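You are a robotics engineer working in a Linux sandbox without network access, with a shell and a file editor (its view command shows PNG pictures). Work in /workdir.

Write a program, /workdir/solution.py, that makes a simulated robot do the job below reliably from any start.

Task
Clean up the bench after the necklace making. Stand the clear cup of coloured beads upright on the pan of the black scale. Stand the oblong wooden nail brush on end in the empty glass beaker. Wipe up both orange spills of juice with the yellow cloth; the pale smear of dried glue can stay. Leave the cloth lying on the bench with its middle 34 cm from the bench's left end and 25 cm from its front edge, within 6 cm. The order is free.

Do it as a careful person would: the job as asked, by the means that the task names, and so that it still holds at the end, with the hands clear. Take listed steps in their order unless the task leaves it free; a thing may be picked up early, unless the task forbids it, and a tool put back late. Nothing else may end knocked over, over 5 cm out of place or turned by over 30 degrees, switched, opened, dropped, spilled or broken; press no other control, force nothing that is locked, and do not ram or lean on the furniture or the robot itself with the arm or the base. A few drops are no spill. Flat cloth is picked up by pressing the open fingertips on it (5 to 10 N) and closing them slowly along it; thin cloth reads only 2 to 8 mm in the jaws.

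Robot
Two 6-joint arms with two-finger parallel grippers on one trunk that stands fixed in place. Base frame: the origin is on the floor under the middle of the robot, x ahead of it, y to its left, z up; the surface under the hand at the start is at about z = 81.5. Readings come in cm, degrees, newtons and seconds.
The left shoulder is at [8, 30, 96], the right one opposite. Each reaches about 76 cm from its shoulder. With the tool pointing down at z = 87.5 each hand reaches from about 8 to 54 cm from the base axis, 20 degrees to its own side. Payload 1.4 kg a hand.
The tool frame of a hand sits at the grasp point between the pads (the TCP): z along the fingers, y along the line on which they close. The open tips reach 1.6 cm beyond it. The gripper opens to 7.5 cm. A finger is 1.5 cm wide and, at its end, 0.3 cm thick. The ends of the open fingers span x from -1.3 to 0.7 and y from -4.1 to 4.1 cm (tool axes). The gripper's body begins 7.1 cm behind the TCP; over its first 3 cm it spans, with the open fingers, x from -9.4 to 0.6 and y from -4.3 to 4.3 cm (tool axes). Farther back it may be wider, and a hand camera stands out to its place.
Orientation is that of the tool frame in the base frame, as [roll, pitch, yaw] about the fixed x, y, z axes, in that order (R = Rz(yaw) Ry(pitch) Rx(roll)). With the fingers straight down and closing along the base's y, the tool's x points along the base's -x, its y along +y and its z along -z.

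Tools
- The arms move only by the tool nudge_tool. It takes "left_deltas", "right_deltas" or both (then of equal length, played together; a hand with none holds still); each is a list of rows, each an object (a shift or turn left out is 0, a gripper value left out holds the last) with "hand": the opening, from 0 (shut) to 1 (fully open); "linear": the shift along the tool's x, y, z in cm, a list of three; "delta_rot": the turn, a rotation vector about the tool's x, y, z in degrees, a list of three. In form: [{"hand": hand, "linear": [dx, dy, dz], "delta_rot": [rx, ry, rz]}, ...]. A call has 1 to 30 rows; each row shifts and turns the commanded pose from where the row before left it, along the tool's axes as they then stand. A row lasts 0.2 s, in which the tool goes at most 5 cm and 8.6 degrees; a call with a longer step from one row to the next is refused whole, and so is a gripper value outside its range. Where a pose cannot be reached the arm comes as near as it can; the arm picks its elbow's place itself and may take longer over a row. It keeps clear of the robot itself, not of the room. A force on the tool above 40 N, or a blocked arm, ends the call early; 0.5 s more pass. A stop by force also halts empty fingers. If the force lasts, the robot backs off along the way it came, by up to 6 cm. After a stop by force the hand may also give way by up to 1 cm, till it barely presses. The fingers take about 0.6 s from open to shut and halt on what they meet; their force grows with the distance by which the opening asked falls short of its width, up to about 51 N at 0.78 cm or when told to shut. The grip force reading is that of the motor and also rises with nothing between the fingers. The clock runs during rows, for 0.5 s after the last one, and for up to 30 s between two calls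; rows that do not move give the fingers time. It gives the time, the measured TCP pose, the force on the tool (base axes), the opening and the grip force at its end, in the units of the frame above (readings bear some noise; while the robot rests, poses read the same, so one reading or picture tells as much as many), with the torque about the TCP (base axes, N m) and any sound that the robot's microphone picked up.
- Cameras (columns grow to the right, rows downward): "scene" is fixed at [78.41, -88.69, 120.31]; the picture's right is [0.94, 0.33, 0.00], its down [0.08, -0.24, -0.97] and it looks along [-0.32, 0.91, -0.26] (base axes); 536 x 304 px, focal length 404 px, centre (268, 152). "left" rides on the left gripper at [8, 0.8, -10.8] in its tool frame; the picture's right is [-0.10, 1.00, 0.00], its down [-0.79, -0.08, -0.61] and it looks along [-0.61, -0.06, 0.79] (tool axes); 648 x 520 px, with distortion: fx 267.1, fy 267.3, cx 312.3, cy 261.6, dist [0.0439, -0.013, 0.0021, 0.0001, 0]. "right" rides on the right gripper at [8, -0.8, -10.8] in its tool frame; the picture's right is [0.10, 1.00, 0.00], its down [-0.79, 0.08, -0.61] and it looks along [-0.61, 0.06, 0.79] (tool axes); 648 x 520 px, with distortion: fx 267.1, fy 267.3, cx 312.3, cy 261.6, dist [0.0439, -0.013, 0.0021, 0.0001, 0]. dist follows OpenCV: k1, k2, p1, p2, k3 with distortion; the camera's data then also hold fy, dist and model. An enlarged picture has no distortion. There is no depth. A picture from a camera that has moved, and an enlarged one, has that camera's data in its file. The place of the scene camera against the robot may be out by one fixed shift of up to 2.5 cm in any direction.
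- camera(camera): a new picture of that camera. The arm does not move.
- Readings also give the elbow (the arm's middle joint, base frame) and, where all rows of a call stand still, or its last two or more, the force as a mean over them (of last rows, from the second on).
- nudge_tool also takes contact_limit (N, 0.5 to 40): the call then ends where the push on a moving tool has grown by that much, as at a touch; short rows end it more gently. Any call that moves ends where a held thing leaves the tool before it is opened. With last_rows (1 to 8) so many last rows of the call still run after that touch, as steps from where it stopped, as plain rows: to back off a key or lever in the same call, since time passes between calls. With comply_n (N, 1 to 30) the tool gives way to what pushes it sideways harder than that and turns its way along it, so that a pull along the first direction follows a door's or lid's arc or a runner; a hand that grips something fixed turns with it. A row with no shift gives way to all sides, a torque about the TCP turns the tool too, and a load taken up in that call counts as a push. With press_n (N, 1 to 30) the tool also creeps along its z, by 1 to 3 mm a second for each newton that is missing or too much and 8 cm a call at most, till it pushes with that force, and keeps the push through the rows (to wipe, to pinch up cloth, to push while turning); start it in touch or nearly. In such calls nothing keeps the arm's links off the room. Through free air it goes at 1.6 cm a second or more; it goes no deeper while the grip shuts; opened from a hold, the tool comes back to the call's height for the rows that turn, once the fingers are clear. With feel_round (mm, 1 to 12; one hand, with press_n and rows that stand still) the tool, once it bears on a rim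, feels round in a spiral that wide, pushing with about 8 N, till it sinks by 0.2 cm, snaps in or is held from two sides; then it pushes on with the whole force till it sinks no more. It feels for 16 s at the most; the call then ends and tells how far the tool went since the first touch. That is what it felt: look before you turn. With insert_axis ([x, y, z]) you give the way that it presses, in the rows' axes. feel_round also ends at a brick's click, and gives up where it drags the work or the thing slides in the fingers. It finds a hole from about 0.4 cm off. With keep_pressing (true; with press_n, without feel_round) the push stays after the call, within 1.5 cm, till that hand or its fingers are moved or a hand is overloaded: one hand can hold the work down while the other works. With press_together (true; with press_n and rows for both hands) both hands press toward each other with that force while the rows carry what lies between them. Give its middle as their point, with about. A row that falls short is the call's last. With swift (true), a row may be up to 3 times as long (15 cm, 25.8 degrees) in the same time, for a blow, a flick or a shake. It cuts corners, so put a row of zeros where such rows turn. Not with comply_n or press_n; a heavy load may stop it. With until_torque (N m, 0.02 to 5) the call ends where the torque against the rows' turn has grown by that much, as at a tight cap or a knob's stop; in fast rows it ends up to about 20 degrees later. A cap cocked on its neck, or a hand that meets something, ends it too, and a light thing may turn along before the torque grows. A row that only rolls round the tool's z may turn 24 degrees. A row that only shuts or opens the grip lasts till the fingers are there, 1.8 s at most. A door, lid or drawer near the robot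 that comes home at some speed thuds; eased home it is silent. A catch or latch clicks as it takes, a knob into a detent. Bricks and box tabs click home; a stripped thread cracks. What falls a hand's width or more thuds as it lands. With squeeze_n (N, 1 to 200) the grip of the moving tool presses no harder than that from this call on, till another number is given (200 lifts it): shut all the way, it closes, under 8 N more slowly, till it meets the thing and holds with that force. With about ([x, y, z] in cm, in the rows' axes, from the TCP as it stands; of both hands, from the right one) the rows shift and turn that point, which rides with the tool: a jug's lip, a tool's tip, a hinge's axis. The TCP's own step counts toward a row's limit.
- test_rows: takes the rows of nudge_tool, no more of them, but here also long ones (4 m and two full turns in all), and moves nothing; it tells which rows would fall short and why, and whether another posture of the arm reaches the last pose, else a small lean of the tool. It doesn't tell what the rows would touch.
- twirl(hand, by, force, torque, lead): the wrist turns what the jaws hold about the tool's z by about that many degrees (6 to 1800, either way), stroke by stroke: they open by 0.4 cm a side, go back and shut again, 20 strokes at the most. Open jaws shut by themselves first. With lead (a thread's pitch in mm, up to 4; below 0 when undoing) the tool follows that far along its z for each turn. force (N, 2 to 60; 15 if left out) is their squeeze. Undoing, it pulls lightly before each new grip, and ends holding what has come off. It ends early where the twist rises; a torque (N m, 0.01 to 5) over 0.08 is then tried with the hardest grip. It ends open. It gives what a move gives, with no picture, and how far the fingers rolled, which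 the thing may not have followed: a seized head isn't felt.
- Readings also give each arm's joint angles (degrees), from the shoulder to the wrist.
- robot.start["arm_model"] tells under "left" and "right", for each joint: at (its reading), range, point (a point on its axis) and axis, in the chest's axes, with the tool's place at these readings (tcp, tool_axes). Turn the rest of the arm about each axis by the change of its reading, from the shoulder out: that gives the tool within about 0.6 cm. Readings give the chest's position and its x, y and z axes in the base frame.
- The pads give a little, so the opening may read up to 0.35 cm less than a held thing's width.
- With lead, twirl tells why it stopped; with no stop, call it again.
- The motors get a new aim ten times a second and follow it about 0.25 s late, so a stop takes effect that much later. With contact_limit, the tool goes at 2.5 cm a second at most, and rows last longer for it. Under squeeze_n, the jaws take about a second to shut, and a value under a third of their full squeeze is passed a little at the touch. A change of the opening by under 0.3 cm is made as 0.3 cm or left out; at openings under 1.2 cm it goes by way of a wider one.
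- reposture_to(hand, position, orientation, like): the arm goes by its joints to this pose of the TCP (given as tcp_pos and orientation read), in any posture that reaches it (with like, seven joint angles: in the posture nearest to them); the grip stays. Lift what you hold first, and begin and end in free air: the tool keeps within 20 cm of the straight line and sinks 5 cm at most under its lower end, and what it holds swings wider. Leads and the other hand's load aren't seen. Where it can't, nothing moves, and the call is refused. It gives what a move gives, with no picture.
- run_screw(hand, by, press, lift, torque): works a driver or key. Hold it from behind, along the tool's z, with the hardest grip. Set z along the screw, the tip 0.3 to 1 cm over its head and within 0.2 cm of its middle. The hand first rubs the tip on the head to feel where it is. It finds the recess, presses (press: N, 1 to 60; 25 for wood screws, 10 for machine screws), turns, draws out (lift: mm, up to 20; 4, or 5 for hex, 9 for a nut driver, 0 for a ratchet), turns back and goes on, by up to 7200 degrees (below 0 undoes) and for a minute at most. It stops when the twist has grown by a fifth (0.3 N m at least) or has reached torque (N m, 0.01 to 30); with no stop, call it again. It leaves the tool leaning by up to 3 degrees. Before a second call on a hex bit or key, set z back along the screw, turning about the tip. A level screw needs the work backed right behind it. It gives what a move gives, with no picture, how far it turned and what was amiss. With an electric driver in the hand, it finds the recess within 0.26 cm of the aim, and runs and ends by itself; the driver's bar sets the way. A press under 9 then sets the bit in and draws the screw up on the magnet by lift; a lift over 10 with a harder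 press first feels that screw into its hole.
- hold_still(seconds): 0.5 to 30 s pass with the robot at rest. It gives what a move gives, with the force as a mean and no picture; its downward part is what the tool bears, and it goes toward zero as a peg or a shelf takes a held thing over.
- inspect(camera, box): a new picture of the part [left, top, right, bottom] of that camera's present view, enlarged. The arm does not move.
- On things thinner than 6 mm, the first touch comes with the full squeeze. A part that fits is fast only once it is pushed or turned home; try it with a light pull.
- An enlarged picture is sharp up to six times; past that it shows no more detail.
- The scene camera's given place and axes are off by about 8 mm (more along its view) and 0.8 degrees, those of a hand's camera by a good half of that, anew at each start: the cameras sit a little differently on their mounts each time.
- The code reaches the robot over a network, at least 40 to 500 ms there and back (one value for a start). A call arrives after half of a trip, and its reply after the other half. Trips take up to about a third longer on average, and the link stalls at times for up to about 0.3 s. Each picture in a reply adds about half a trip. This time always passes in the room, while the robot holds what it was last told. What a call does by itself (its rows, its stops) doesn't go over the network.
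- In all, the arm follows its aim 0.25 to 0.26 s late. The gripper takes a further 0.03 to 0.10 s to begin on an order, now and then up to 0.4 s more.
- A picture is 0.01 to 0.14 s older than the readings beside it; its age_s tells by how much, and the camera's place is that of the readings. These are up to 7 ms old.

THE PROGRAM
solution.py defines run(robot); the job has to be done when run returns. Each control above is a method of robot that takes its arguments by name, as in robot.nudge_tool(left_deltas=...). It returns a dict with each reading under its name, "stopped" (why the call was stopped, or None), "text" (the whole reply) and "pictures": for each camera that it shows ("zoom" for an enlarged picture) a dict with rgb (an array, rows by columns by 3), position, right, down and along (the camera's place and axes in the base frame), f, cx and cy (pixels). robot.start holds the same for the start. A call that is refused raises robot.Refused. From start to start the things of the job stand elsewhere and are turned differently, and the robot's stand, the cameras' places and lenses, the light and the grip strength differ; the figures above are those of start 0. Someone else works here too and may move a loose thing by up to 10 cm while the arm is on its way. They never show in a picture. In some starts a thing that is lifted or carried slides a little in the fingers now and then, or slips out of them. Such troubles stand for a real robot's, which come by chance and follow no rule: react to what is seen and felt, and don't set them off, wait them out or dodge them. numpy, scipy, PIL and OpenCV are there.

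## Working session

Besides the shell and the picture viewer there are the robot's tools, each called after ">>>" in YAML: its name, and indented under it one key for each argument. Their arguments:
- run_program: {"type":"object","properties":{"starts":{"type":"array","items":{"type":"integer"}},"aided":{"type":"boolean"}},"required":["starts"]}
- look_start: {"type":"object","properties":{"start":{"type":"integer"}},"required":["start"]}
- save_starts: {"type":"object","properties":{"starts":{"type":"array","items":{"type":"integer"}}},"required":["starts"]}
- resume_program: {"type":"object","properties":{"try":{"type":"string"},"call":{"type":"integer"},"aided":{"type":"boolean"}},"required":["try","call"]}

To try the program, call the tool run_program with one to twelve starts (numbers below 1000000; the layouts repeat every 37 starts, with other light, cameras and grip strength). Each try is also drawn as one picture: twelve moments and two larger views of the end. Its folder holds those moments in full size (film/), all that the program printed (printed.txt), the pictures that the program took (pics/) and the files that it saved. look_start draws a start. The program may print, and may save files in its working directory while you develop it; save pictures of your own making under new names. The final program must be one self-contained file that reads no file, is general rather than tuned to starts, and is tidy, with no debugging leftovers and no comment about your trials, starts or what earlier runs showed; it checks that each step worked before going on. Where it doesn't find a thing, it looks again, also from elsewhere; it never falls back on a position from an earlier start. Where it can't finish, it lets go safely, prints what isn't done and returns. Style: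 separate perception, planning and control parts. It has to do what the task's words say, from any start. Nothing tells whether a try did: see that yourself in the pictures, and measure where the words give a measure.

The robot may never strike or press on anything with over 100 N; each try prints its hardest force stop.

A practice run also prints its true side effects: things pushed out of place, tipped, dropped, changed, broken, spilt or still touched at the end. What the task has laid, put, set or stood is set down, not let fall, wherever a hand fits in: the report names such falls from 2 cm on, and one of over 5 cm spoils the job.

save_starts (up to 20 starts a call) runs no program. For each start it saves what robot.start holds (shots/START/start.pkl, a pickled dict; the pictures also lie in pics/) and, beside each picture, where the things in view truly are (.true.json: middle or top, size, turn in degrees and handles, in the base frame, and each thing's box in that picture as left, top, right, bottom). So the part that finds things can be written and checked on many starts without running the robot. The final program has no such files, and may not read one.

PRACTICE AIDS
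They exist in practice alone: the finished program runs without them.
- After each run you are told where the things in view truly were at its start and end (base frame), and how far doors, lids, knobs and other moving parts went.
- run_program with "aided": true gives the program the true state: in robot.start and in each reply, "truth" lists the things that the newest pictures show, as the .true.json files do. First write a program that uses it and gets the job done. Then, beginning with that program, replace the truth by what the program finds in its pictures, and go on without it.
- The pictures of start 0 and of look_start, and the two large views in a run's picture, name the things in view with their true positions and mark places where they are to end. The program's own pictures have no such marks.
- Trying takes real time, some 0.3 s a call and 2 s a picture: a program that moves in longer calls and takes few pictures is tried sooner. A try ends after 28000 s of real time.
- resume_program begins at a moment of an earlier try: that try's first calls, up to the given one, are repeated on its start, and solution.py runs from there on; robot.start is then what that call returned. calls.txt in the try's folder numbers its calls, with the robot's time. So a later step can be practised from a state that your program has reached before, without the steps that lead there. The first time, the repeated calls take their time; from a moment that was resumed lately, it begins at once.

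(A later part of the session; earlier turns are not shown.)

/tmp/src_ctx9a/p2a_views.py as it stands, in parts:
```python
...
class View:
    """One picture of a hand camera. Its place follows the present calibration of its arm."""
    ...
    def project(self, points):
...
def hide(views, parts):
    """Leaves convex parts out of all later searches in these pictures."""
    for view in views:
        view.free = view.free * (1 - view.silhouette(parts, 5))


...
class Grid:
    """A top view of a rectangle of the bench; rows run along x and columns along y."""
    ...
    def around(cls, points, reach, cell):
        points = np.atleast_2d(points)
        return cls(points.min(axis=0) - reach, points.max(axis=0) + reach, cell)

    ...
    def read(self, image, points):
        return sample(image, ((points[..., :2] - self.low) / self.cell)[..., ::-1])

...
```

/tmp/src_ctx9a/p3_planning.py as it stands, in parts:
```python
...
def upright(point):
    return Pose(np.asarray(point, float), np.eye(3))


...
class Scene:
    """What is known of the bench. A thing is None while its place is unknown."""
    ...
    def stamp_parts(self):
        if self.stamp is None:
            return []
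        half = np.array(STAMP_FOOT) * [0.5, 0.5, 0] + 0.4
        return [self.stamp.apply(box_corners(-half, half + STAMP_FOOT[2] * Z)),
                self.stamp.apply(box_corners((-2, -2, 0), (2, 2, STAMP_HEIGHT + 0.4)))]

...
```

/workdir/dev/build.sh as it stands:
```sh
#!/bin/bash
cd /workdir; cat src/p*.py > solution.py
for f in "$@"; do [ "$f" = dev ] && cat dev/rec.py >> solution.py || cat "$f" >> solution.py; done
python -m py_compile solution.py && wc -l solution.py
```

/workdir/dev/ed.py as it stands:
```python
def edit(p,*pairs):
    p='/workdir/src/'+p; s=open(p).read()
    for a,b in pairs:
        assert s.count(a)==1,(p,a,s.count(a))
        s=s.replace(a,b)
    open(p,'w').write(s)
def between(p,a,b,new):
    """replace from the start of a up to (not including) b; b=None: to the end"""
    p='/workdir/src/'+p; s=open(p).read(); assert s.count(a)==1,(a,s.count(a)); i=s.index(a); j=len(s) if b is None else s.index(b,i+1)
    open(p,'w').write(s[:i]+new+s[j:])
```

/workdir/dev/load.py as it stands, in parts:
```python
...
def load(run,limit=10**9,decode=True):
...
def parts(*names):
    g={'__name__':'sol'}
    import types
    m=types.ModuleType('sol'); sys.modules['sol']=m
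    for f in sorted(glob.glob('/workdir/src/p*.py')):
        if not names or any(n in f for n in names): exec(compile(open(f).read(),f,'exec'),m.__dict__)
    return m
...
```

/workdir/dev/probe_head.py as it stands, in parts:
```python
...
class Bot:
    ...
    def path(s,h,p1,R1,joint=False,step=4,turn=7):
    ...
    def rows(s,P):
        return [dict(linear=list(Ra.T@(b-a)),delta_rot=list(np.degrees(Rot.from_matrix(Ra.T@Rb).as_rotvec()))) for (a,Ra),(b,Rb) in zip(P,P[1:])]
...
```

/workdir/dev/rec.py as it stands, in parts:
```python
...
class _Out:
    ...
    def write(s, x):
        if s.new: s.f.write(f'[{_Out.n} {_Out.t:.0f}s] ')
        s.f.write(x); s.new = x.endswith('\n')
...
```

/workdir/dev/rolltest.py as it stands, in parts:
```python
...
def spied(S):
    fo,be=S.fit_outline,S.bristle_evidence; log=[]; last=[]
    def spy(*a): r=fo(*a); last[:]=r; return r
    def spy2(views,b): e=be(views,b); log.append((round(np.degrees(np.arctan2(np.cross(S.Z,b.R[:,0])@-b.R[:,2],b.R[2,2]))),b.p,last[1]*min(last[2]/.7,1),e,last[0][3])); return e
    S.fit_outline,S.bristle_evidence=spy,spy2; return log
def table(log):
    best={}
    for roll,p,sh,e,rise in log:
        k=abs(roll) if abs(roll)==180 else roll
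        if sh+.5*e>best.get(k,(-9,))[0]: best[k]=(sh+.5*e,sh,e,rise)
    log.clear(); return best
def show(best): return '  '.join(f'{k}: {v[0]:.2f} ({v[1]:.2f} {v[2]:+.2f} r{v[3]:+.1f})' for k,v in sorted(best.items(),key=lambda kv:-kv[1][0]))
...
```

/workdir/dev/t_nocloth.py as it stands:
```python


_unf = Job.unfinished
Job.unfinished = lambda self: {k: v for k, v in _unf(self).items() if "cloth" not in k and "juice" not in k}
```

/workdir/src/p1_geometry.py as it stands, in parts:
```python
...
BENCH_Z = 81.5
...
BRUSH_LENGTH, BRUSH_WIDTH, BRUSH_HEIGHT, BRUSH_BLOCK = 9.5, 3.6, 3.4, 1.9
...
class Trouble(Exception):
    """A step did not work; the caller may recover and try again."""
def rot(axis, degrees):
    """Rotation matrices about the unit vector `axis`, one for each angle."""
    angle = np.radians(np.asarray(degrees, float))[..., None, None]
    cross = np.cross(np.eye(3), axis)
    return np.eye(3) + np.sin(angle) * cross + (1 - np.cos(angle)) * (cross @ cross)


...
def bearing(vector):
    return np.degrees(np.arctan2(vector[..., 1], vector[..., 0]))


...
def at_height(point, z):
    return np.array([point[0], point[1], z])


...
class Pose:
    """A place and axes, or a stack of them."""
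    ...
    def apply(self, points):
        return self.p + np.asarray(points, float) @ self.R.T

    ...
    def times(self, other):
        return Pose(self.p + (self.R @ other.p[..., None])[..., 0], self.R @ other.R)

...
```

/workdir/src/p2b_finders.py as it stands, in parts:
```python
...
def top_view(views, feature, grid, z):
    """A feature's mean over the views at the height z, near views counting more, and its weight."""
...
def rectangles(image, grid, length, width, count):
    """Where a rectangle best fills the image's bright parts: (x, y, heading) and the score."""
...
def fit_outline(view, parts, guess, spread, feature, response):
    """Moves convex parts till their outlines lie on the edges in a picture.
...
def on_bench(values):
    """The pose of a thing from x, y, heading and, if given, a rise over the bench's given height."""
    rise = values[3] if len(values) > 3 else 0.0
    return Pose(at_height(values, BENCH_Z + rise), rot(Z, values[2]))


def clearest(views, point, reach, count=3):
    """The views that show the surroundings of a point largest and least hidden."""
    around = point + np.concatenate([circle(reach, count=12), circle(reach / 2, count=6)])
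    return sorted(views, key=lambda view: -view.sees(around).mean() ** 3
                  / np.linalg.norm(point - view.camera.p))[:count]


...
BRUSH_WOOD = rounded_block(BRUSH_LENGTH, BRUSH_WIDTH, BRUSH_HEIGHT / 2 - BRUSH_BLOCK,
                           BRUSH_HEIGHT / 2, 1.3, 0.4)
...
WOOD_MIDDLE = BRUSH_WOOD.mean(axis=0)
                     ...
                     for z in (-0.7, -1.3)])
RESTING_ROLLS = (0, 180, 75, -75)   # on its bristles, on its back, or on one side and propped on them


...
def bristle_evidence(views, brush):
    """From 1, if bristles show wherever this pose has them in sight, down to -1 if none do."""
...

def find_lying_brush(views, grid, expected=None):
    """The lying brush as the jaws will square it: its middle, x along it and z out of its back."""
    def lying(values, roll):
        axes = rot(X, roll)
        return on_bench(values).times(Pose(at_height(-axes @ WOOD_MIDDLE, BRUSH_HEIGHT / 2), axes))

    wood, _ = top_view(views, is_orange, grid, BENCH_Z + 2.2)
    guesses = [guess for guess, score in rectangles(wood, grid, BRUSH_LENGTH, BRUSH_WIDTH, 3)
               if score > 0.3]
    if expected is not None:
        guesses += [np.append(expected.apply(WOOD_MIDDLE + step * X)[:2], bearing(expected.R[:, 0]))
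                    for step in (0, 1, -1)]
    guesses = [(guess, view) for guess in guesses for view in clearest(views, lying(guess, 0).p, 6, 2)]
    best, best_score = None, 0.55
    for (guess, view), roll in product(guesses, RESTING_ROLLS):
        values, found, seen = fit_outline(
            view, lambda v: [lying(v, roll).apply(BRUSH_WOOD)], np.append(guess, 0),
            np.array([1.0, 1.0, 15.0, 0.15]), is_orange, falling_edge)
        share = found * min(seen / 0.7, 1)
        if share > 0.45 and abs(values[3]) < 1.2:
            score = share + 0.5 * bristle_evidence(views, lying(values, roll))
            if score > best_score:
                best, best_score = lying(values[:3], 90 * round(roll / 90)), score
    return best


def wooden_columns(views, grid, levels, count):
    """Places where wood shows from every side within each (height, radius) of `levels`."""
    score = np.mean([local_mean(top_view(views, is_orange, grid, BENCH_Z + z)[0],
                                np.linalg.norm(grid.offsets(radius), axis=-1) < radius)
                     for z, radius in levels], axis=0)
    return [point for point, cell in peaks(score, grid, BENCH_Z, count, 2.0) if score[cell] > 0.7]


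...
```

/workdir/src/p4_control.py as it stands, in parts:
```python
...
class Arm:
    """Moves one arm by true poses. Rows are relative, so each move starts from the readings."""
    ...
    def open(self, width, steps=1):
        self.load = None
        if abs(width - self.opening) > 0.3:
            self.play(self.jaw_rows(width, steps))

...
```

```bash
cd /workdir && cat > /tmp/t.py <<'E'
import sys,warnings,time; sys.path.insert(0,'/workdir/dev'); warnings.simplefilter('ignore')
from rolltest import *
S=parts(); log=spied(S); S.RESTING_ROLLS=(60,68,75,82,90,98); ims=[]
for run,cs in (('029_start5124',(214,255,258,331,372,375)),('028_start3128',(58,)),('026_start101',(60,))):
  M,looks=pickle.load(open(f'/tmp/br/{run}.pkl','rb'))
  for c,(p,s,j,o),pose,stamp,was in looks:
    if c not in cs: continue
    v=S.View({**p,'rgb':cv2.imdecode(p['rgb'],1)},M[s],j,o); e=S.Pose(pose[0],np.transpose([pose[1],np.cross(pose[2],pose[1]),pose[2]]))
    S.hide([v],S.Scene(stamp=S.upright(stamp)).stamp_parts())
    b=S.find_lying_brush([v],S.Grid.around(e.p,16,.2),e); print(c,show(table(log)))
    ims.append(cv2.getRectSubPix(v.rgb[...,::-1].copy(),(200,220),tuple(v.project(e.p).astype(float)))[::-1,::-1])
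cv2.imwrite('/workdir/view/a.png',np.hstack(ims))
E
python3 /tmp/t.py
```

```text
214 98: 0.99 (0.83 +0.33 r+0.5)  82: 0.99 (0.85 +0.28 r+0.4)  90: 0.98 (0.74 +0.47 r+0.5)  75: 0.91 (0.80 +0.22 r+0.1)  68: 0.62 (0.63 -0.04 r-0.1)  60: 0.54 (0.58 -0.07 r-0.1)
255 98: 1.00 (0.84 +0.31 r+0.5)  82: 0.99 (0.81 +0.36 r+0.4)  90: 0.97 (0.73 +0.47 r+0.5)  75: 0.97 (0.85 +0.24 r+0.1)  68: 0.65 (0.64 +0.00 r-0.1)  60: 0.52 (0.57 -0.11 r-0.1)
258 90: 1.01 (0.78 +0.46 r+0.7)  82: 0.98 (0.80 +0.36 r+0.2)  98: 0.84 (0.76 +0.17 r+0.5)  75: 0.80 (0.68 +0.23 r-0.2)  68: 0.58 (0.58 +0.01 r-0.3)  60: 0.47 (0.52 -0.11 r-0.3)
331 82: 0.76 (0.72 +0.08 r+0.2)  90: 0.73 (0.62 +0.22 r+0.5)  98: 0.71 (0.62 +0.17 r+0.3)  75: 0.69 (0.71 -0.05 r-0.4)  68: 0.51 (0.59 -0.16 r-0.4)  60: 0.45 (0.52 -0.15 r-0.4)
372 82: 0.98 (0.85 +0.25 r+0.2)  90: 0.89 (0.76 +0.25 r+0.4)  98: 0.81 (0.72 +0.17 r+0.2)  75: 0.73 (0.63 +0.20 r-0.1)  60: 0.46 (0.54 -0.15 r-0.0)  68: 0.43 (0.47 -0.08 r-0.2)
375 90: 0.97 (0.75 +0.44 r+0.6)  82: 0.91 (0.79 +0.23 r+0.1)  75: 0.88 (0.67 +0.42 r-0.7)  98: 0.86 (0.76 +0.20 r+0.5)  68: 0.52 (0.56 -0.09 r-0.4)  60: 0.43 (0.47 -0.08 r+0.2)
58 60: 0.54 (0.64 -0.20 r-0.0)  98: 0.44 (0.71 -0.56 r+0.2)  90: 0.41 (0.66 -0.51 r+0.0)  68: 0.40 (0.64 -0.49 r-0.0)  75: 0.28 (0.64 -0.72 r+0.0)  82: 0.11 (0.61 -1.00 r+0.1)
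60 60: 0.28 (0.48 -0.40 r-0.0)  68: 0.18 (0.48 -0.61 r-0.0)  75: 0.06 (0.46 -0.80 r-0.0)
```

View /workdir/view/a.png

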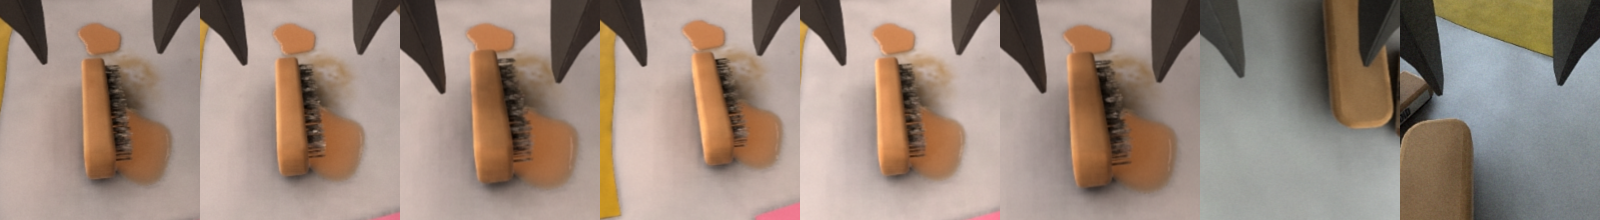

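```bash
cd /workdir && python3 - <<'E'
import sys; sys.path.insert(0,'/workdir/dev')
from ed import *
edit('p2b_finders.py',('''RESTING_ROLLS = (0, 180, 75, -75)   # on its bristles, on its back, or on one side and propped on them
''',''))
between('p2b_finders.py','def find_lying_brush','def wooden_columns','''def find_lying_brush(views, grid, expected=None):
    """The lying brush as the jaws will square it: its middle, x along it and z out of its back.

    It may lie on its bristles, on its back, or on one side, where it can lean on the bristles.
    """
    def lying(values):
        axes = rot(X, values[4])
        return on_bench(values).times(Pose(at_height(-axes @ WOOD_MIDDLE, BRUSH_HEIGHT / 2), axes))

    wood, _ = top_view(views, is_orange, grid, BENCH_Z + 2.2)
    guesses = [guess for guess, score in rectangles(wood, grid, BRUSH_LENGTH, BRUSH_WIDTH, 3)
               if score > 0.3]
    if expected is not None:
        guesses += [np.append(expected.apply(WOOD_MIDDLE + step * X)[:2], bearing(expected.R[:, 0]))
                    for step in (0, 1, -1)]
    guesses = [(guess, view) for guess in guesses for view in clearest(views, on_bench(guess).p, 6, 2)]
    best, best_score = None, 0.55
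    for (guess, view), roll in product(guesses, (0, 180, 80, -80)):
        on_side = roll % 180 != 0
        values, found, seen = fit_outline(
            view, lambda v: [lying(v).apply(BRUSH_WOOD)], np.append(guess, [0, roll]),
            np.array([1.0, 1.0, 15.0, 0.15, 6.0 if on_side else 0.3]), is_orange, falling_edge)
        share = found * min(seen / 0.7, 1)
        if share > 0.45 and abs(values[3]) < 1.2:
            score = share + 0.5 * bristle_evidence(views, lying(values)) - 0.12 * on_side
            if score > best_score:
                best, best_score = lying([*values[:3], 0, 90 * round(roll / 90)]), score
    return best


''')
E
python3 - <<'E'
s=open('/workdir/dev/rolltest.py').read()
s=s.replace("k=abs(roll) if abs(roll)==180 else roll","k=90*round(roll/90); k=abs(k) if abs(k)==180 else k; sh=sh-.12*(k%180!=0)")
open('/workdir/dev/rolltest.py','w').write(s)
E
python3 dev/rolltest.py | sed 's/array//g' | cut -c1-140 > /tmp/rt.txt & python3 dev/brushtest.py 5124 3128 101 7401 79; wait; cat /tmp/rt.txt
```

```text
026_start101 60 was [44.83 33.71 83.2 ] now [44.83 33.69 83.2 ] 0: 0.70 (0.70 +0.00 r+0.3)  -90: 0.59 (0.59 +0.00 r+0.5)
028_start3128 58 was [47.88 22.36 83.2 ] now [47.88 22.4  83.2 ] 0: 0.70 (0.70 +0.00 r-0.0)  -90: 0.63 (0.63 +0.00 r+0.1)  180: 0.42 (0.61 -0.36 r+0.2)  90: 0.31 (0.52 -0.42 r-0.0)
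029_start5124 214 was [] now [36.47  3.06 83.2 ] 90: 0.87 (0.73 +0.28 r+0.3)  0: 0.46 (0.46 +0.00 r+0.2)  180: 0.34 (0.52 -0.34 r-0.0)  -90: 0.34 (0.74 -0.80 r+0.3)
029_start5124 255 was [36.45  3.11 83.2 ] now [36.39  2.33 83.2 ] 90: 0.85 (0.64 +0.42 r-0.2)  0: 0.49 (0.49 +0.00 r+0.3)  180: 0.34 (0.50 -0.33 r-0.1)  -90: 0.31 (0.71 -0.81 r+0.3)
029_start5124 258 was [] now [36.47  3.01 83.2 ] 90: 0.88 (0.68 +0.40 r+0.2)  0: 0.47 (0.47 +0.00 r-0.2)  180: 0.37 (0.54 -0.33 r-0.4)  -90: 0.23 (0.64 -0.81 r+0.2)
029_start5124 331 was [] now [36.36  3.05 83.2 ] 90: 0.66 (0.61 +0.09 r+0.2)  0: 0.49 (0.49 +0.00 r+0.1)  -90: 0.32 (0.59 -0.53 r+0.3)  180: 0.30 (0.47 -0.33 r-0.1)
029_start5124 372 was [36.3   3.02 83.2 ] now [36.34  2.99 83.2 ] 90: 0.79 (0.66 +0.26 r+0.3)  0: 0.49 (0.49 +0.00 r+0.0)  180: 0.30 (0.47 -0.33 r+0.1)  -90: 0.25 (0.68 -0.87 r+0.3)
029_start5124 375 was [] now [36.51  3.07 83.2 ] 90: 0.79 (0.66 +0.25 r+0.2)  -90: 0.23 (0.64 -0.81 r+0.3)
24 [[ 0.    0.    0.01  9.    9.  ]
 [ 0.    0.47  1.    1.    1.  ]
 [-0.79 -0.39  0.63  1.    1.  ]
 [-1.   -1.   -1.   -0.33 -0.33]
 [ 0.89  1.7   1.94  2.11  2.15]]
032_start20172 92 (([23.68, -5.28, 83.2 ]), ([ 0.4, -0.9,  0. ])) 90: 1.06 (0.88 +0.35 r+0.1)  0: 0.68 (0.68 +0.00 r-0.5)  180: 0.59 (0.91 -
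032_start20172 131 (([23.63, -5.19, 83.2 ]), ([ 0.4, -0.9,  0. ])) 90: 1.05 (0.87 +0.35 r+0.1)  0: 1.02 (1.00 +0.03 r-0.2)  -90: 0.67 (0.86 
032_start20172 171 (([23.62, -5.06, 83.2 ]), ([ 0.4, -0.9,  0. ])) 90: 1.00 (0.81 +0.38 r+0.1)  -90: 0.57 (0.82 -0.51 r+0.2)  0: 0.53 (0.53 
032_start20172 205 (([23.66, -5.33, 83.2 ]), ([ 0.4, -0.9,  0. ])) 90: 1.05 (0.88 +0.34 r+0.1)  0: 0.64 (0.64 +0.00 r-0.1)  180: 0.53 (0.85 
   127 (([23.78, -5.35, 83.2 ]), ([ 0.4, -0.9,  0. ])) 90: 1.19 (0.87 +0.64 r+0.4)  -90: 0.56 (0.88 -0.64 r+0.5)  0: 0.51 (0.51 +0.00 r+0.2)
   166 (([23.9 , -5.35, 83.2 ]), ([ 0.4, -0.9,  0. ])) 90: 1.20 (0.87 +0.66 r+0.4)  -90: 0.59 (0.88 -0.58 r+0.5)  0: 0.52 (0.52 +0.00 r+0.2)
   241 (([23.79, -5.35, 83.2 ]), ([ 0.4, -0.9,  0. ])) 90: 1.20 (0.88 +0.63 r+0.4)  -90: 0.56 (0.88 -0.63 r+0.4)  0: 0.52 (0.52 +0.00 r+0.2)
   279 (([23.77, -5.39, 83.2 ]), ([ 0.4, -0.9,  0. ])) 90: 1.20 (0.88 +0.65 r+0.4)  -90: 0.57 (0.88 -0.62 r+0.4)  0: 0.55 (0.55 +0.00 r+0.2)
   320 (([23.92, -5.33, 83.2 ]), ([ 0.4, -0.9,  0. ])) 90: 1.20 (0.88 +0.64 r+0.4)  -90: 0.61 (0.88 -0.55 r+0.4)  0: 0.55 (0.55 +0.00 r+0.2)
   361 (([23.78, -5.37, 83.2 ]), ([ 0.4, -0.9,  0. ])) 90: 1.21 (0.88 +0.67 r+0.4)  -90: 0.58 (0.88 -0.61 r+0.5)  0: 0.53 (0.53 +0.00 r+0.2)
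032_start20460 75 (([42.71,  8.27, 83.2 ]), ([ 0., -0., -1.])) 180: 1.31 (0.99 +0.64 r+0.0)  0: 0.99 (0.99 +0.00 r-0.6)  -90: 0.88 (0.87 +0.
032_start20460 146 (([42.8 ,  7.71, 83.2 ]), ([ 0., -0., -1.])) 180: 1.35 (1.00 +0.71 r+0.1)  0: 1.00 (1.00 +0.00 r-0.6)  -90: 0.87 (0.87 +0
032_start20460 211 (([42.74,  7.64, 83.2 ]), ([ 0., -0., -1.])) 180: 1.40 (1.00 +0.79 r+0.1)  0: 0.99 (0.99 +0.00 r-0.7)  -90: 0.96 (0.85 +0
   111 (([42.52,  8.24, 83.2 ]), ([ 0., -0., -1.])) 180: 1.17 (1.00 +0.34 r+0.3)  0: 1.00 (1.00 +0.00 r-0.7)  -90: 0.41 (0.43 -0.05 r-0.0)  
   116 (([42.42,  8.18, 83.2 ]), ([ 0., -0., -1.])) 180: 1.31 (1.00 +0.61 r+0.3)  0: 1.00 (1.00 +0.00 r-1.0)  90: 0.50 (0.53 -0.05 r-0.6)  -
   182 (([42.63,  7.87, 83.2 ]), ([ 0., -0., -1.])) 180: 1.28 (1.00 +0.56 r+0.3)  0: 1.02 (1.00 +0.05 r-0.5)  90: 0.43 (0.40 +0.05 r+0.1)  -
   184 (([42.58,  7.89, 83.2 ]), ([ 0., -0., -1.])) 180: 1.26 (1.00 +0.51 r+0.3)  0: 1.00 (1.00 +0.00 r-1.0) 1.7
   246 (([42.61,  7.76, 83.2 ]), ([ 0., -0., -1.])) 180: 1.24 (1.00 +0.47 r+0.3)  0: 1.06 (1.00 +0.12 r-0.5)  90: 0.45 (0.43 +0.03 r+0.1) 1.
   248 (([42.6,  7.9, 83.2]), ([ 0., -0., -1.])) 180: 1.33 (1.00 +0.66 r+0.3)  0: 1.00 (1.00 +0.00 r-1.0)  90: 0.37 (0.36 +0.03 r+0.1) 1.8
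```

```bash
cd /workdir && cat > dev/t_drop.py <<'E'


_play = Arm.play
_drops = [0]
def _dropping(self, rows, **options):
    if self.load is not None and self.load.name == "brush" and len(rows) > 14 and _drops[0] < 2:
        rng = np.random.default_rng(int(abs(self.joints).sum() * 100)); _drops[0] += 1
        k = int(len(rows) * rng.uniform(0.15, 0.95)); print("practice drop at row", k, "of", len(rows))
        _play(self, rows[:k] + [{**rows[k], "hand": 0.65}, {}, {}], **options)
        self.load = None
        raise Trouble("practice drop")
    _play(self, rows, **options)
Arm.play = _dropping
E
dev/build.sh dev/t_nocloth.py dev/t_drop.py dev
```

```text
2179 solution.py
```

>>> run_program:
  starts: [20460,20172,74,75,89,106,109,134]

```text
start 20460: the program ran to its end; ended at 458 s after 285 calls; force stops 0; side effects: beaker was pushed out of place; cloth was laid on the spill, not wiped over it; picture: runs/034_start20460/film.png
truly, at the start (base frame, cm): bead cup middle [40.5, -41.3, 85.8], turned -88.0 degrees; kitchen scale pan top [61.8, -38.0, 83.3], turned -90.0 degrees; nail brush middle [44.6, 19.9, 83.2], turned 94.0 degrees; lab beaker middle [33.0, -24.6, 86.2], turned 29.0 degrees; cleaning cloth middle [56.2, -9.2, 81.6], its own corners [[43.9, 3.4, 81.6], [43.5, -20.5, 81.7], [67.7, -21.2, 81.6], [68.1, 2.7, 81.6]], 100% lying open; long workbench top [56.0, -60.0, 81.5], turned -90.0 degrees; kitchen scale tare button middle [51.4, -43.5, 83.4], slid to -0.0 (shut 0.0, open 0.2); rubber stamp middle [53.0, 15.0, 85.4], turned -90.0 degrees; index card middle [32.0, 12.0, 81.6], turned -90.0 degrees; kitchen scale middle [60.0, -38.0, 82.4], turned -90.0 degrees; plywood offcut middle [52.0, -49.0, 81.8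], turned -40.0 degrees; plywood offcut middle [73.0, -27.0, 81.8], turned -110.0 degrees; ink pad middle [70.0, 11.0, 82.3], turned -90.0 degrees; left spring contact middle [61.1, -58.2, 84.1], slid to -0.0 (shut 0.0, open 0.4); tools drawer middle [36.2, -7.0, 55.4], slid to 0.0 (shut 0.0, open 35.0); battery charger middle [66.0, -60.0, 82.9], turned -90.0 degrees
truly, at the end (base frame, cm): bead cup middle [60.9, -38.1, 87.6], turned -116.0 degrees; kitchen scale pan top [61.8, -38.0, 83.3], turned -90.0 degrees; nail brush middle [30.7, -27.3, 86.6], turned -118.0 degrees; lab beaker middle [30.6, -26.5, 86.2], turned -15.0 degrees; cleaning cloth middle [56.2, -9.2, 81.6], its own corners [[43.9, 3.3, 81.6], [43.5, -20.6, 81.7], [67.7, -21.2, 81.6], [68.1, 2.7, 81.6]], 100% lying open; long workbench top [56.0, -60.0, 81.5], turned -90.0 degrees; kitchen scale tare button middle [51.4, -43.5, 83.4], slid to -0.0 (shut 0.0, open 0.2); plywood offcut middle [52.0, -49.0, 81.8], turned -40.0 degrees
truly, parts that move: kitchen scale tare button slides from 0 (shut) to 2 (open) mm: -0 at the start, -0 to -0 on the way, -0 at the end; left spring contact slides from 0 (shut) to 4 (open) mm: -0 at the start, -0 to -0 on the way, -0 at the end; tools drawer slides from 0 (shut) to 350 (open) mm: 0 at the start, 0 to 0 on the way, 0 at the end; charger switch turns from -12 (shut) to 12 (open) degrees: -12 at the start, -12 to -12 on the way, -12 at the end; right spring contact slides from 0 (shut) to 4 (open) mm: -0 at the start, -0 to -0 on the way, -0 at the end; tester spring contact slides from 0 (shut) to 4 (open) mm: -0 at the start, -0 to -0 on the way, -0 at the end; test key slides from 0 (shut) to 2 (open) mm: -0 at the start, -0 to -0 on the way,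 -0 at the end

start 20172: the program ran to its end; ended at 357 s after 207 calls; force stops 0; side effects: none; picture: runs/034_start20172/film.png
truly, at the start (base frame, cm): bead cup middle [39.7, -18.0, 85.8], turned 95.0 degrees; kitchen scale pan top [61.8, -23.0, 83.3], turned -90.0 degrees; nail brush middle [42.3, 32.7, 83.2], turned -151.0 degrees; lab beaker middle [27.6, -19.2, 86.2], turned -173.0 degrees; cleaning cloth middle [56.2, 5.8, 81.6], its own corners [[43.9, 18.4, 81.6], [43.5, -5.5, 81.7], [67.7, -6.2, 81.6], [68.1, 17.7, 81.6]], 100% lying open; index card middle [32.0, 27.0, 81.6], turned -90.0 degrees; kitchen scale tare button middle [51.4, -28.5, 83.4], slid to -0.0 (shut 0.0, open 0.2); rubber stamp middle [53.0, 30.0, 85.4], turned -90.0 degrees; plywood offcut middle [52.0, -34.0, 81.8], turned -40.0 degrees; kitchen scale middle [60.0, -23.0, 82.4], turned -90.0 degrees; ink pad middle [70.0, 26.0, 82.3], turned -90.0 degrees; battery charger middle [66.0, -45.0, 82.9], turned -90.0 degrees; battery tester middle [57.0, -60.0, 82.9], turned -98.0 degrees; test key middle [59.2, -60.3, 84.4], slid to -0.0 (shut 0.0, open 0.2); plywood offcut middle [73.0, -12.0, 81.8], turned -110.0 degrees; tools drawer middle [36.2, 8.0, 55.4], slid to 0.0 (shut 0.0, open 35.0)
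truly, at the end (base frame, cm): bead cup middle [60.8, -22.5, 87.6], turned 61.0 degrees; kitchen scale pan top [61.8, -23.0, 83.3], turned -90.0 degrees; nail brush middle [27.4, -20.1, 86.6], turned 78.0 degrees; lab beaker middle [27.6, -19.2, 86.2], turned -173.0 degrees; cleaning cloth middle [56.2, 5.8, 81.6], its own corners [[44.0, 18.4, 81.6], [43.4, -5.5, 81.7], [67.6, -6.2, 81.6], [68.1, 17.6, 81.6]], 100% lying open; index card middle [32.0, 27.0, 81.6], turned -90.0 degrees; plywood offcut middle [52.0, -34.0, 81.8], turned -40.0 degrees; battery tester middle [57.0, -60.0, 82.9], turned -98.0 degrees; kitchen scale tare button middle [51.4, -28.5, 83.4], slid to -0.0 (shut 0.0, open 0.2); test key middle [59.2, -60.3, 84.4], slid to -0.0 (shut 0.0, open 0.2); rubber stamp middle [53.0, 30.0, 85.4], turned -90.0 degrees; rechargeable battery middle [56.0, -70.2, 82.6], turned 0.0 degrees
truly, parts that move: kitchen scale tare button slides from 0 (shut) to 2 (open) mm: -0 at the start, -0 to -0 on the way, -0 at the end; test key slides from 0 (shut) to 2 (open) mm: -0 at the start, -0 to -0 on the way, -0 at the end; tools drawer slides from 0 (shut) to 350 (open) mm: 0 at the start, 0 to 0 on the way, 0 at the end; left spring contact slides from 0 (shut) to 4 (open) mm: -0 at the start, -0 to -0 on the way, -0 at the end; right spring contact slides from 0 (shut) to 4 (open) mm: -0 at the start, -0 to -0 on the way, -0 at the end; charger switch turns from -12 (shut) to 12 (open) degrees: -12 at the start, -12 to -12 on the way, -12 at the end; tester spring contact slides from 0 (shut) to 4 (open) mm: -0 at the start, -0 to -0 on the way, -0 at the end

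start 74: the program ran to its end; ended at 472 s after 256 calls; force stops 0; side effects: none; picture: runs/034_start74/film.png
truly, at the start (base frame, cm): bead cup middle [40.4, -26.8, 85.8], turned -80.0 degrees; kitchen scale pan top [61.8, -23.0, 83.3], turned -90.0 degrees; nail brush middle [46.6, 30.0, 83.2], turned -78.0 degrees; lab beaker middle [27.5, -17.4, 86.2], turned -173.0 degrees; cleaning cloth middle [56.2, 5.8, 81.6], its own corners [[43.9, 18.4, 81.6], [43.5, -5.5, 81.7], [67.7, -6.2, 81.6], [68.1, 17.7, 81.6]], 100% lying open; long workbench top [56.0, -45.0, 81.5], turned -90.0 degrees; index card middle [32.0, 27.0, 81.6], turned -90.0 degrees; rubber stamp middle [53.0, 30.0, 85.4], turned -90.0 degrees; battery tester middle [57.0, -60.0, 82.9], turned -98.0 degrees; plywood offcut middle [52.0, -34.0, 81.8], turned -40.0 degrees; ink pad middle [70.0, 26.0, 82.3], turned -90.0 degrees; left spring contact middle [61.1, -43.2, 84.1], slid to -0.0 (shut 0.0, open 0.4); battery tray middle [56.0, -74.0, 82.4], turned -90.0 degrees; kitchen scale tare button middle [51.4, -28.5, 83.4], slid to -0.0 (shut 0.0, open 0.2); rechargeable battery middle [56.0, -78.2, 82.6], turned 0.0 degrees; battery charger middle [66.0, -45.0, 82.9], turned -90.0 degrees
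truly, at the end (base frame, cm): bead cup middle [60.6, -22.9, 87.6], turned -106.0 degrees; kitchen scale pan top [61.8, -23.0, 83.3], turned -90.0 degrees; nail brush middle [27.7, -16.7, 86.6], turned 110.0 degrees; lab beaker middle [27.5, -17.4, 86.2], turned -173.0 degrees; cleaning cloth middle [56.2, 5.9, 81.6], its own corners [[44.0, 18.4, 81.6], [43.4, -5.5, 81.7], [67.6, -6.2, 81.6], [68.1, 17.7, 81.6]], 100% lying open; index card middle [32.0, 27.0, 81.6], turned -90.0 degrees; plywood offcut middle [52.0, -34.0, 81.8], turned -40.0 degrees; battery tester middle [57.0, -60.0, 82.9], turned -98.0 degrees; rubber stamp middle [53.0, 30.0, 85.4], turned -90.0 degrees; kitchen scale tare button middle [51.4, -28.5, 83.4], slid to -0.0 (shut 0.0, open 0.2); test key middle [59.2, -60.3, 84.4], slid to -0.0 (shut 0.0, open 0.2); rechargeable battery middle [56.0, -70.2, 82.6], turned 0.0 degrees; left spring contact middle [61.1, -43.2, 84.1], slid to -0.0 (shut 0.0, open 0.4)
truly, parts that move: left spring contact slides from 0 (shut) to 4 (open) mm: -0 at the start, -0 to -0 on the way, -0 at the end; kitchen scale tare button slides from 0 (shut) to 2 (open) mm: -0 at the start, -0 to -0 on the way, -0 at the end; test key slides from 0 (shut) to 2 (open) mm: -0 at the start, -0 to -0 on the way, -0 at the end; right spring contact slides from 0 (shut) to 4 (open) mm: -0 at the start, -0 to -0 on the way, -0 at the end; charger switch turns from -12 (shut) to 12 (open) degrees: -12 at the start, -12 to -12 on the way, -12 at the end; tester spring contact slides from 0 (shut) to 4 (open) mm: -0 at the start, -0 to -0 on the way, -0 at the end

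start 75: the program ran to its end; ended at 410 s after 220 calls; force stops 0; side effects: cloth was laid on the spill, not wiped over it; picture: runs/034_start75/film.png
truly, at the start (base frame, cm): bead cup middle [40.9, 15.2, 85.8], turned -125.0 degrees; kitchen scale pan top [61.8, 7.0, 83.3], turned -90.0 degrees; nail brush middle [45.9, 55.5, 83.2], turned 55.0 degrees; lab beaker middle [24.6, 16.5, 86.2], turned -31.0 degrees; cleaning cloth middle [56.2, 35.8, 81.6], its own corners [[43.9, 48.4, 81.6], [43.5, 24.5, 81.7], [67.7, 23.8, 81.6], [68.1, 47.7, 81.6]], 100% lying open; tester spring contact middle [52.1, -29.3, 84.1], slid to -0.0 (shut 0.0, open 0.4); battery tester middle [57.0, -30.0, 82.9], turned -98.0 degrees; battery tray middle [56.0, -44.0, 82.4], turned -90.0 degrees; rechargeable battery middle [56.0, -48.2, 82.6], turned 0.0 degrees; left spring contact middle [61.1, -13.2, 84.1], slid to -0.0 (shut 0.0, open 0.4); index card middle [32.0, 57.0, 81.6], turned -90.0 degrees; plywood offcut middle [52.0, -4.0, 81.8], turned -40.0 degrees; battery charger middle [66.0, -15.0, 82.9], turned -90.0 degrees; kitchen scale tare button middle [51.4, 1.5, 83.4], slid to -0.0 (shut 0.0, open 0.2); kitchen scale middle [60.0, 7.0, 82.4], turned -90.0 degrees; failed print middle [61.0, -53.0, 82.3], turned -90.0 degrees
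truly, at the end (base frame, cm): bead cup middle [59.5, 7.3, 87.6], turned -98.0 degrees; kitchen scale pan top [61.8, 7.0, 83.3], turned -90.0 degrees; lab beaker middle [24.4, 16.2, 86.2], turned -24.0 degrees; cleaning cloth middle [56.2, 35.7, 81.6], its own corners [[43.8, 48.0, 81.6], [43.9, 24.2, 81.7], [67.9, 23.8, 81.6], [68.0, 47.7, 81.6]], 100% lying open; long workbench top [56.0, -15.0, 81.5], turned -90.0 degrees; index card middle [32.0, 57.0, 81.6], turned -90.0 degrees; cross screwdriver middle [50.0, -63.0, 83.0], turned -84.0 degrees; rubber stamp middle [53.0, 60.0, 85.4], turned -90.0 degrees; battery tray middle [56.0, -44.0, 82.4], turned -90.0 degrees; tester spring contact middle [52.1, -29.3, 84.1], slid to -0.0 (shut 0.0, open 0.4); failed print middle [61.0, -53.0, 82.3], turned -90.0 degrees
truly, parts that move: tester spring contact slides from 0 (shut) to 4 (open) mm: -0 at the start, -0 to -0 on the way, -0 at the end; left spring contact slides from 0 (shut) to 4 (open) mm: -0 at the start, -0 to -0 on the way, -0 at the end; kitchen scale tare button slides from 0 (shut) to 2 (open) mm: -0 at the start, -0 to -0 on the way, -0 at the end; charger switch turns from -12 (shut) to 12 (open) degrees: -12 at the start, -12 to -12 on the way, -12 at the end; test key slides from 0 (shut) to 2 (open) mm: -0 at the start, -0 to -0 on the way, -0 at the end; right spring contact slides from 0 (shut) to 4 (open) mm: -0 at the start, -0 to -0 on the way, -0 at the end; tools drawer slides from 0 (shut) to 350 (open) mm: 0 at the start, 0 to 0 on the way, 0 at the end

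start 89: the program ran to its end; ended at 341 s after 219 calls; force stops 0; side effects: none; picture: runs/034_start89/film.png
truly, at the start (base frame, cm): bead cup middle [42.8, -35.1, 85.8], turned -179.0 degrees; kitchen scale pan top [61.8, -33.0, 83.3], turned -90.0 degrees; nail brush middle [43.1, 23.2, 83.2], turned 144.0 degrees; lab beaker middle [23.6, -18.3, 86.2], turned 64.0 degrees; cleaning cloth middle [56.2, -4.2, 81.6], its own corners [[43.9, 8.4, 81.6], [43.5, -15.5, 81.7], [67.7, -16.2, 81.6], [68.1, 7.7, 81.6]], 100% lying open; index card middle [32.0, 17.0, 81.6], turned -90.0 degrees; rubber stamp middle [53.0, 20.0, 85.4], turned -90.0 degrees; plywood offcut middle [52.0, -44.0, 81.8], turned -40.0 degrees; kitchen scale tare button middle [51.4, -38.5, 83.4], slid to -0.0 (shut 0.0, open 0.2); ink pad middle [70.0, 16.0, 82.3], turned -90.0 degrees; battery tray middle [56.0, -84.0, 82.4], turned -90.0 degrees; rechargeable battery middle [56.0, -84.2, 82.6], turned 0.0 degrees; kitchen scale middle [60.0, -33.0, 82.4], turned -90.0 degrees; rechargeable battery middle [56.0, -88.2, 82.6], turned 0.0 degrees
truly, at the end (base frame, cm): bead cup middle [60.8, -32.8, 87.6], turned 171.0 degrees; kitchen scale pan top [61.8, -33.0, 83.3], turned -90.0 degrees; nail brush middle [23.8, -18.1, 86.6], turned 96.0 degrees; lab beaker middle [23.6, -18.3, 86.2], turned 64.0 degrees; cleaning cloth middle [56.2, -4.2, 81.6], its own corners [[44.0, 8.4, 81.6], [43.5, -15.5, 81.7], [67.7, -16.2, 81.6], [68.1, 7.7, 81.6]], 100% lying open; long workbench top [56.0, -55.0, 81.5], turned -90.0 degrees; plywood offcut middle [52.0, -44.0, 81.8], turned -40.0 degrees; kitchen scale tare button middle [51.4, -38.5, 83.4], slid to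 -0.0 (shut 0.0, open 0.2); index card middle [32.0, 17.0, 81.6], turned -90.0 degrees
truly, parts that move: kitchen scale tare button slides from 0 (shut) to 2 (open) mm: -0 at the start, -0 to -0 on the way, -0 at the end; left spring contact slides from 0 (shut) to 4 (open) mm: -0 at the start, -0 to -0 on the way, -0 at the end; right spring contact slides from 0 (shut) to 4 (open) mm: -0 at the start, -0 to -0 on the way, -0 at the end; charger switch turns from -12 (shut) to 12 (open) degrees: -12 at the start, -12 to -12 on the way, -12 at the end; tester spring contact slides from 0 (shut) to 4 (open) mm: -0 at the start, -0 to -0 on the way, -0 at the end; test key slides from 0 (shut) to 2 (open) mm: -0 at the start, -0 to -0 on the way, -0 at the end

start 106: the program ran to its end; ended at 426 s after 224 calls; force stops 0; side effects: none; picture: runs/034_start106/film.png
truly, at the start (base frame, cm): bead cup middle [39.1, -23.3, 85.8], turned 86.0 degrees; kitchen scale pan top [61.8, -38.0, 83.3], turned -90.0 degrees; nail brush middle [42.4, 11.8, 83.2], turned -37.0 degrees; lab beaker middle [31.6, -21.2, 86.2], turned -48.0 degrees; cleaning cloth middle [56.2, -9.2, 81.6], its own corners [[43.9, 3.4, 81.6], [43.5, -20.5, 81.7], [67.7, -21.2, 81.6], [68.1, 2.7, 81.6]], 100% lying open; long workbench top [56.0, -60.0, 81.5], turned -90.0 degrees; kitchen scale middle [60.0, -38.0, 82.4], turned -90.0 degrees; kitchen scale tare button middle [51.4, -43.5, 83.4], slid to -0.0 (shut 0.0, open 0.2); plywood offcut middle [52.0, -49.0, 81.8], turned -40.0 degrees; rubber stamp middle [53.0, 15.0, 85.4], turned -90.0 degrees; index card middle [32.0, 12.0, 81.6], turned -90.0 degrees; plywood offcut middle [73.0, -27.0, 81.8],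 turned -110.0 degrees; battery charger middle [66.0, -60.0, 82.9], turned -90.0 degrees; ink pad middle [70.0, 11.0, 82.3], turned -90.0 degrees; charger switch middle [69.5, -62.7, 84.6], turned to -12.0 degrees (shut -12.0, open 12.0)
truly, at the end (base frame, cm): bead cup middle [60.7, -37.8, 87.6], turned 53.0 degrees; kitchen scale pan top [61.8, -38.0, 83.3], turned -90.0 degrees; nail brush middle [31.9, -21.6, 86.6], turned 113.0 degrees; lab beaker middle [31.5, -21.2, 86.2], turned -49.0 degrees; cleaning cloth middle [56.2, -9.2, 81.6], its own corners [[43.9, 3.4, 81.6], [43.5, -20.5, 81.7], [67.7, -21.2, 81.6], [68.1, 2.7, 81.6]], 100% lying open; long workbench top [56.0, -60.0, 81.5], turned -90.0 degrees; plywood offcut middle [52.0, -49.0, 81.8], turned -40.0 degrees
truly, parts that move: kitchen scale tare button slides from 0 (shut) to 2 (open) mm: -0 at the start, -0 to -0 on the way, -0 at the end; charger switch turns from -12 (shut) to 12 (open) degrees: -12 at the start, -12 to -12 on the way, -12 at the end; left spring contact slides from 0 (shut) to 4 (open) mm: -0 at the start, -0 to -0 on the way, -0 at the end; right spring contact slides from 0 (shut) to 4 (open) mm: -0 at the start, -0 to -0 on the way, -0 at the end; tester spring contact slides from 0 (shut) to 4 (open) mm: -0 at the start, -0 to -0 on the way, -0 at the end; test key slides from 0 (shut) to 2 (open) mm: -0 at the start, -0 to -0 on the way, -0 at the end

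start 109: the program ran to its end; ended at 333 s after 207 calls; force stops 0; side effects: none; picture: runs/034_start109/film.png
truly, at the start (base frame, cm): bead cup middle [40.6, -32.6, 85.8], turned -73.0 degrees; kitchen scale pan top [61.8, -33.0, 83.3], turned -90.0 degrees; nail brush middle [42.9, 20.8, 83.2], turned -16.0 degrees; lab beaker middle [35.7, -18.9, 86.2], turned -15.0 degrees; cleaning cloth middle [56.2, -4.2, 81.6], its own corners [[43.9, 8.4, 81.6], [43.5, -15.5, 81.7], [67.7, -16.2, 81.6], [68.1, 7.7, 81.6]], 100% lying open; index card middle [32.0, 17.0, 81.6], turned -90.0 degrees; rubber stamp middle [53.0, 20.0, 85.4], turned -90.0 degrees; plywood offcut middle [52.0, -44.0, 81.8], turned -40.0 degrees; kitchen scale tare button middle [51.4, -38.5, 83.4], slid to -0.0 (shut 0.0, open 0.2); ink pad middle [70.0, 16.0, 82.3], turned -90.0 degrees; rechargeable battery middle [56.0, -80.2, 82.6], turned 0.0 degrees; battery charger middle [66.0, -55.0, 82.9], turned -90.0 degrees; battery tray middle [56.0, -84.0, 82.4], turned -90.0 degrees; rechargeable battery middle [56.0, -84.2, 82.6], turned 0.0 degrees; kitchen scale middle [60.0, -33.0, 82.4], turned -90.0 degrees; rechargeable battery middle [56.0, -88.2, 82.6], turned 0.0 degrees
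truly, at the end (base frame, cm): bead cup middle [59.9, -32.8, 87.6], turned -103.0 degrees; kitchen scale pan top [61.8, -33.0, 83.3], turned -90.0 degrees; nail brush middle [36.3, -19.0, 86.6], turned 131.0 degrees; lab beaker middle [35.8, -18.8, 86.2], turned -14.0 degrees; cleaning cloth middle [56.2, -4.2, 81.6], its own corners [[43.9, 8.4, 81.6], [43.5, -15.5, 81.7], [67.7, -16.2, 81.6], [68.1, 7.7, 81.6]], 100% lying open; long workbench top [56.0, -55.0, 81.5], turned -90.0 degrees; plywood offcut middle [52.0, -44.0, 81.8], turned -40.0 degrees; kitchen scale tare button middle [51.4, -38.5, 83.4], slid to -0.0 (shut 0.0, open 0.2); tester spring contact middle [52.1, -69.3, 84.1], slid to -0.0 (shut 0.0, open 0.4); index card middle [32.0, 17.0, 81.6], turned -90.0 degrees; battery tester middle [57.0, -70.0, 82.9], turned -98.0 degrees
truly, parts that move: kitchen scale tare button slides from 0 (shut) to 2 (open) mm: -0 at the start, -0 to -0 on the way, -0 at the end; tester spring contact slides from 0 (shut) to 4 (open) mm: -0 at the start, -0 to -0 on the way, -0 at the end; left spring contact slides from 0 (shut) to 4 (open) mm: -0 at the start, -0 to -0 on the way, -0 at the end; right spring contact slides from 0 (shut) to 4 (open) mm: -0 at the start, -0 to -0 on the way, -0 at the end; charger switch turns from -12 (shut) to 12 (open) degrees: -12 at the start, -12 to -12 on the way, -12 at the end; test key slides from 0 (shut) to 2 (open) mm: -0 at the start, -0 to -0 on the way, -0 at the end

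start 134: the program ran to its end; ended at 329 s after 206 calls; force stops 0; side effects: none; picture: runs/034_start134/film.png
truly, at the start (base frame, cm): bead cup middle [41.1, 1.8, 85.8], turned -106.0 degrees; kitchen scale pan top [66.8, 2.0, 83.3], turned -90.0 degrees; nail brush middle [45.2, 51.7, 83.2], turned 53.0 degrees; lab beaker middle [30.7, 15.0, 86.2], turned 98.0 degrees; cleaning cloth middle [61.2, 30.8, 81.6], its own corners [[48.9, 43.4, 81.6], [48.5, 19.5, 81.7], [72.7, 18.8, 81.6], [73.1, 42.7, 81.6]], 100% lying open; long workbench top [61.0, -20.0, 81.5], turned -90.0 degrees; index card middle [37.0, 52.0, 81.6], turned -90.0 degrees; battery tester middle [62.0, -35.0, 82.9], turned -98.0 degrees; plywood offcut middle [57.0, -9.0, 81.8], turned -40.0 degrees; rechargeable battery middle [61.0, -49.2, 82.6], turned 0.0 degrees; battery tray middle [61.0, -49.0, 82.4], turned -90.0 degrees; rubber stamp middle [58.0, 55.0, 85.4], turned -90.0 degrees; kitchen scale tare button middle [56.4, -3.5, 83.4], slid to -0.0 (shut 0.0, open 0.2); rechargeable battery middle [61.0, -53.2, 82.6], turned 0.0 degrees; battery charger middle [71.0, -20.0, 82.9], turned -90.0 degrees; charger switch middle [74.5, -22.7, 84.6], turned to -12.0 degrees (shut -12.0, open 12.0)
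truly, at the end (base frame, cm): bead cup middle [65.7, 2.6, 87.6], turned -128.0 degrees; kitchen scale pan top [66.8, 2.0, 83.3], turned -90.0 degrees; nail brush middle [31.3, 14.9, 86.6], turned 126.0 degrees; lab beaker middle [30.9, 15.1, 86.2], turned 96.0 degrees; cleaning cloth middle [61.2, 30.8, 81.6], its own corners [[48.9, 43.4, 81.6], [48.5, 19.5, 81.7], [72.7, 18.8, 81.6], [73.1, 42.7, 81.6]], 100% lying open; long workbench top [61.0, -20.0, 81.5], turned -90.0 degrees; index card middle [37.0, 52.0, 81.6], turned -90.0 degrees; rubber stamp middle [58.0, 55.0, 85.4], turned -90.0 degrees; cross screwdriver middle [55.0, -68.0, 83.0], turned -84.0 degrees; rechargeable battery middle [61.0, -49.2, 82.6], turned 0.0 degrees; rechargeable battery middle [61.0, -53.2, 82.6], turned 0.0 degrees; battery tray middle [61.0, -49.0, 82.4], turned -90.0 degrees; rechargeable battery middle [61.0, -45.2, 82.6], turned 0.0 degrees
truly, parts that move: kitchen scale tare button slides from 0 (shut) to 2 (open) mm: -0 at the start, -0 to -0 on the way, -0 at the end; charger switch turns from -12 (shut) to 12 (open) degrees: -12 at the start, -12 to -12 on the way, -12 at the end; tester spring contact slides from 0 (shut) to 4 (open) mm: -0 at the start, -0 to -0 on the way, -0 at the end; right spring contact slides from 0 (shut) to 4 (open) mm: -0 at the start, -0 to -0 on the way, -0 at the end; test key slides from 0 (shut) to 2 (open) mm: -0 at the start, -0 to -0 on the way, -0 at the end; left spring contact slides from 0 (shut) to 4 (open) mm: -0 at the start, -0 to -0 on the way, -0 at the end
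```

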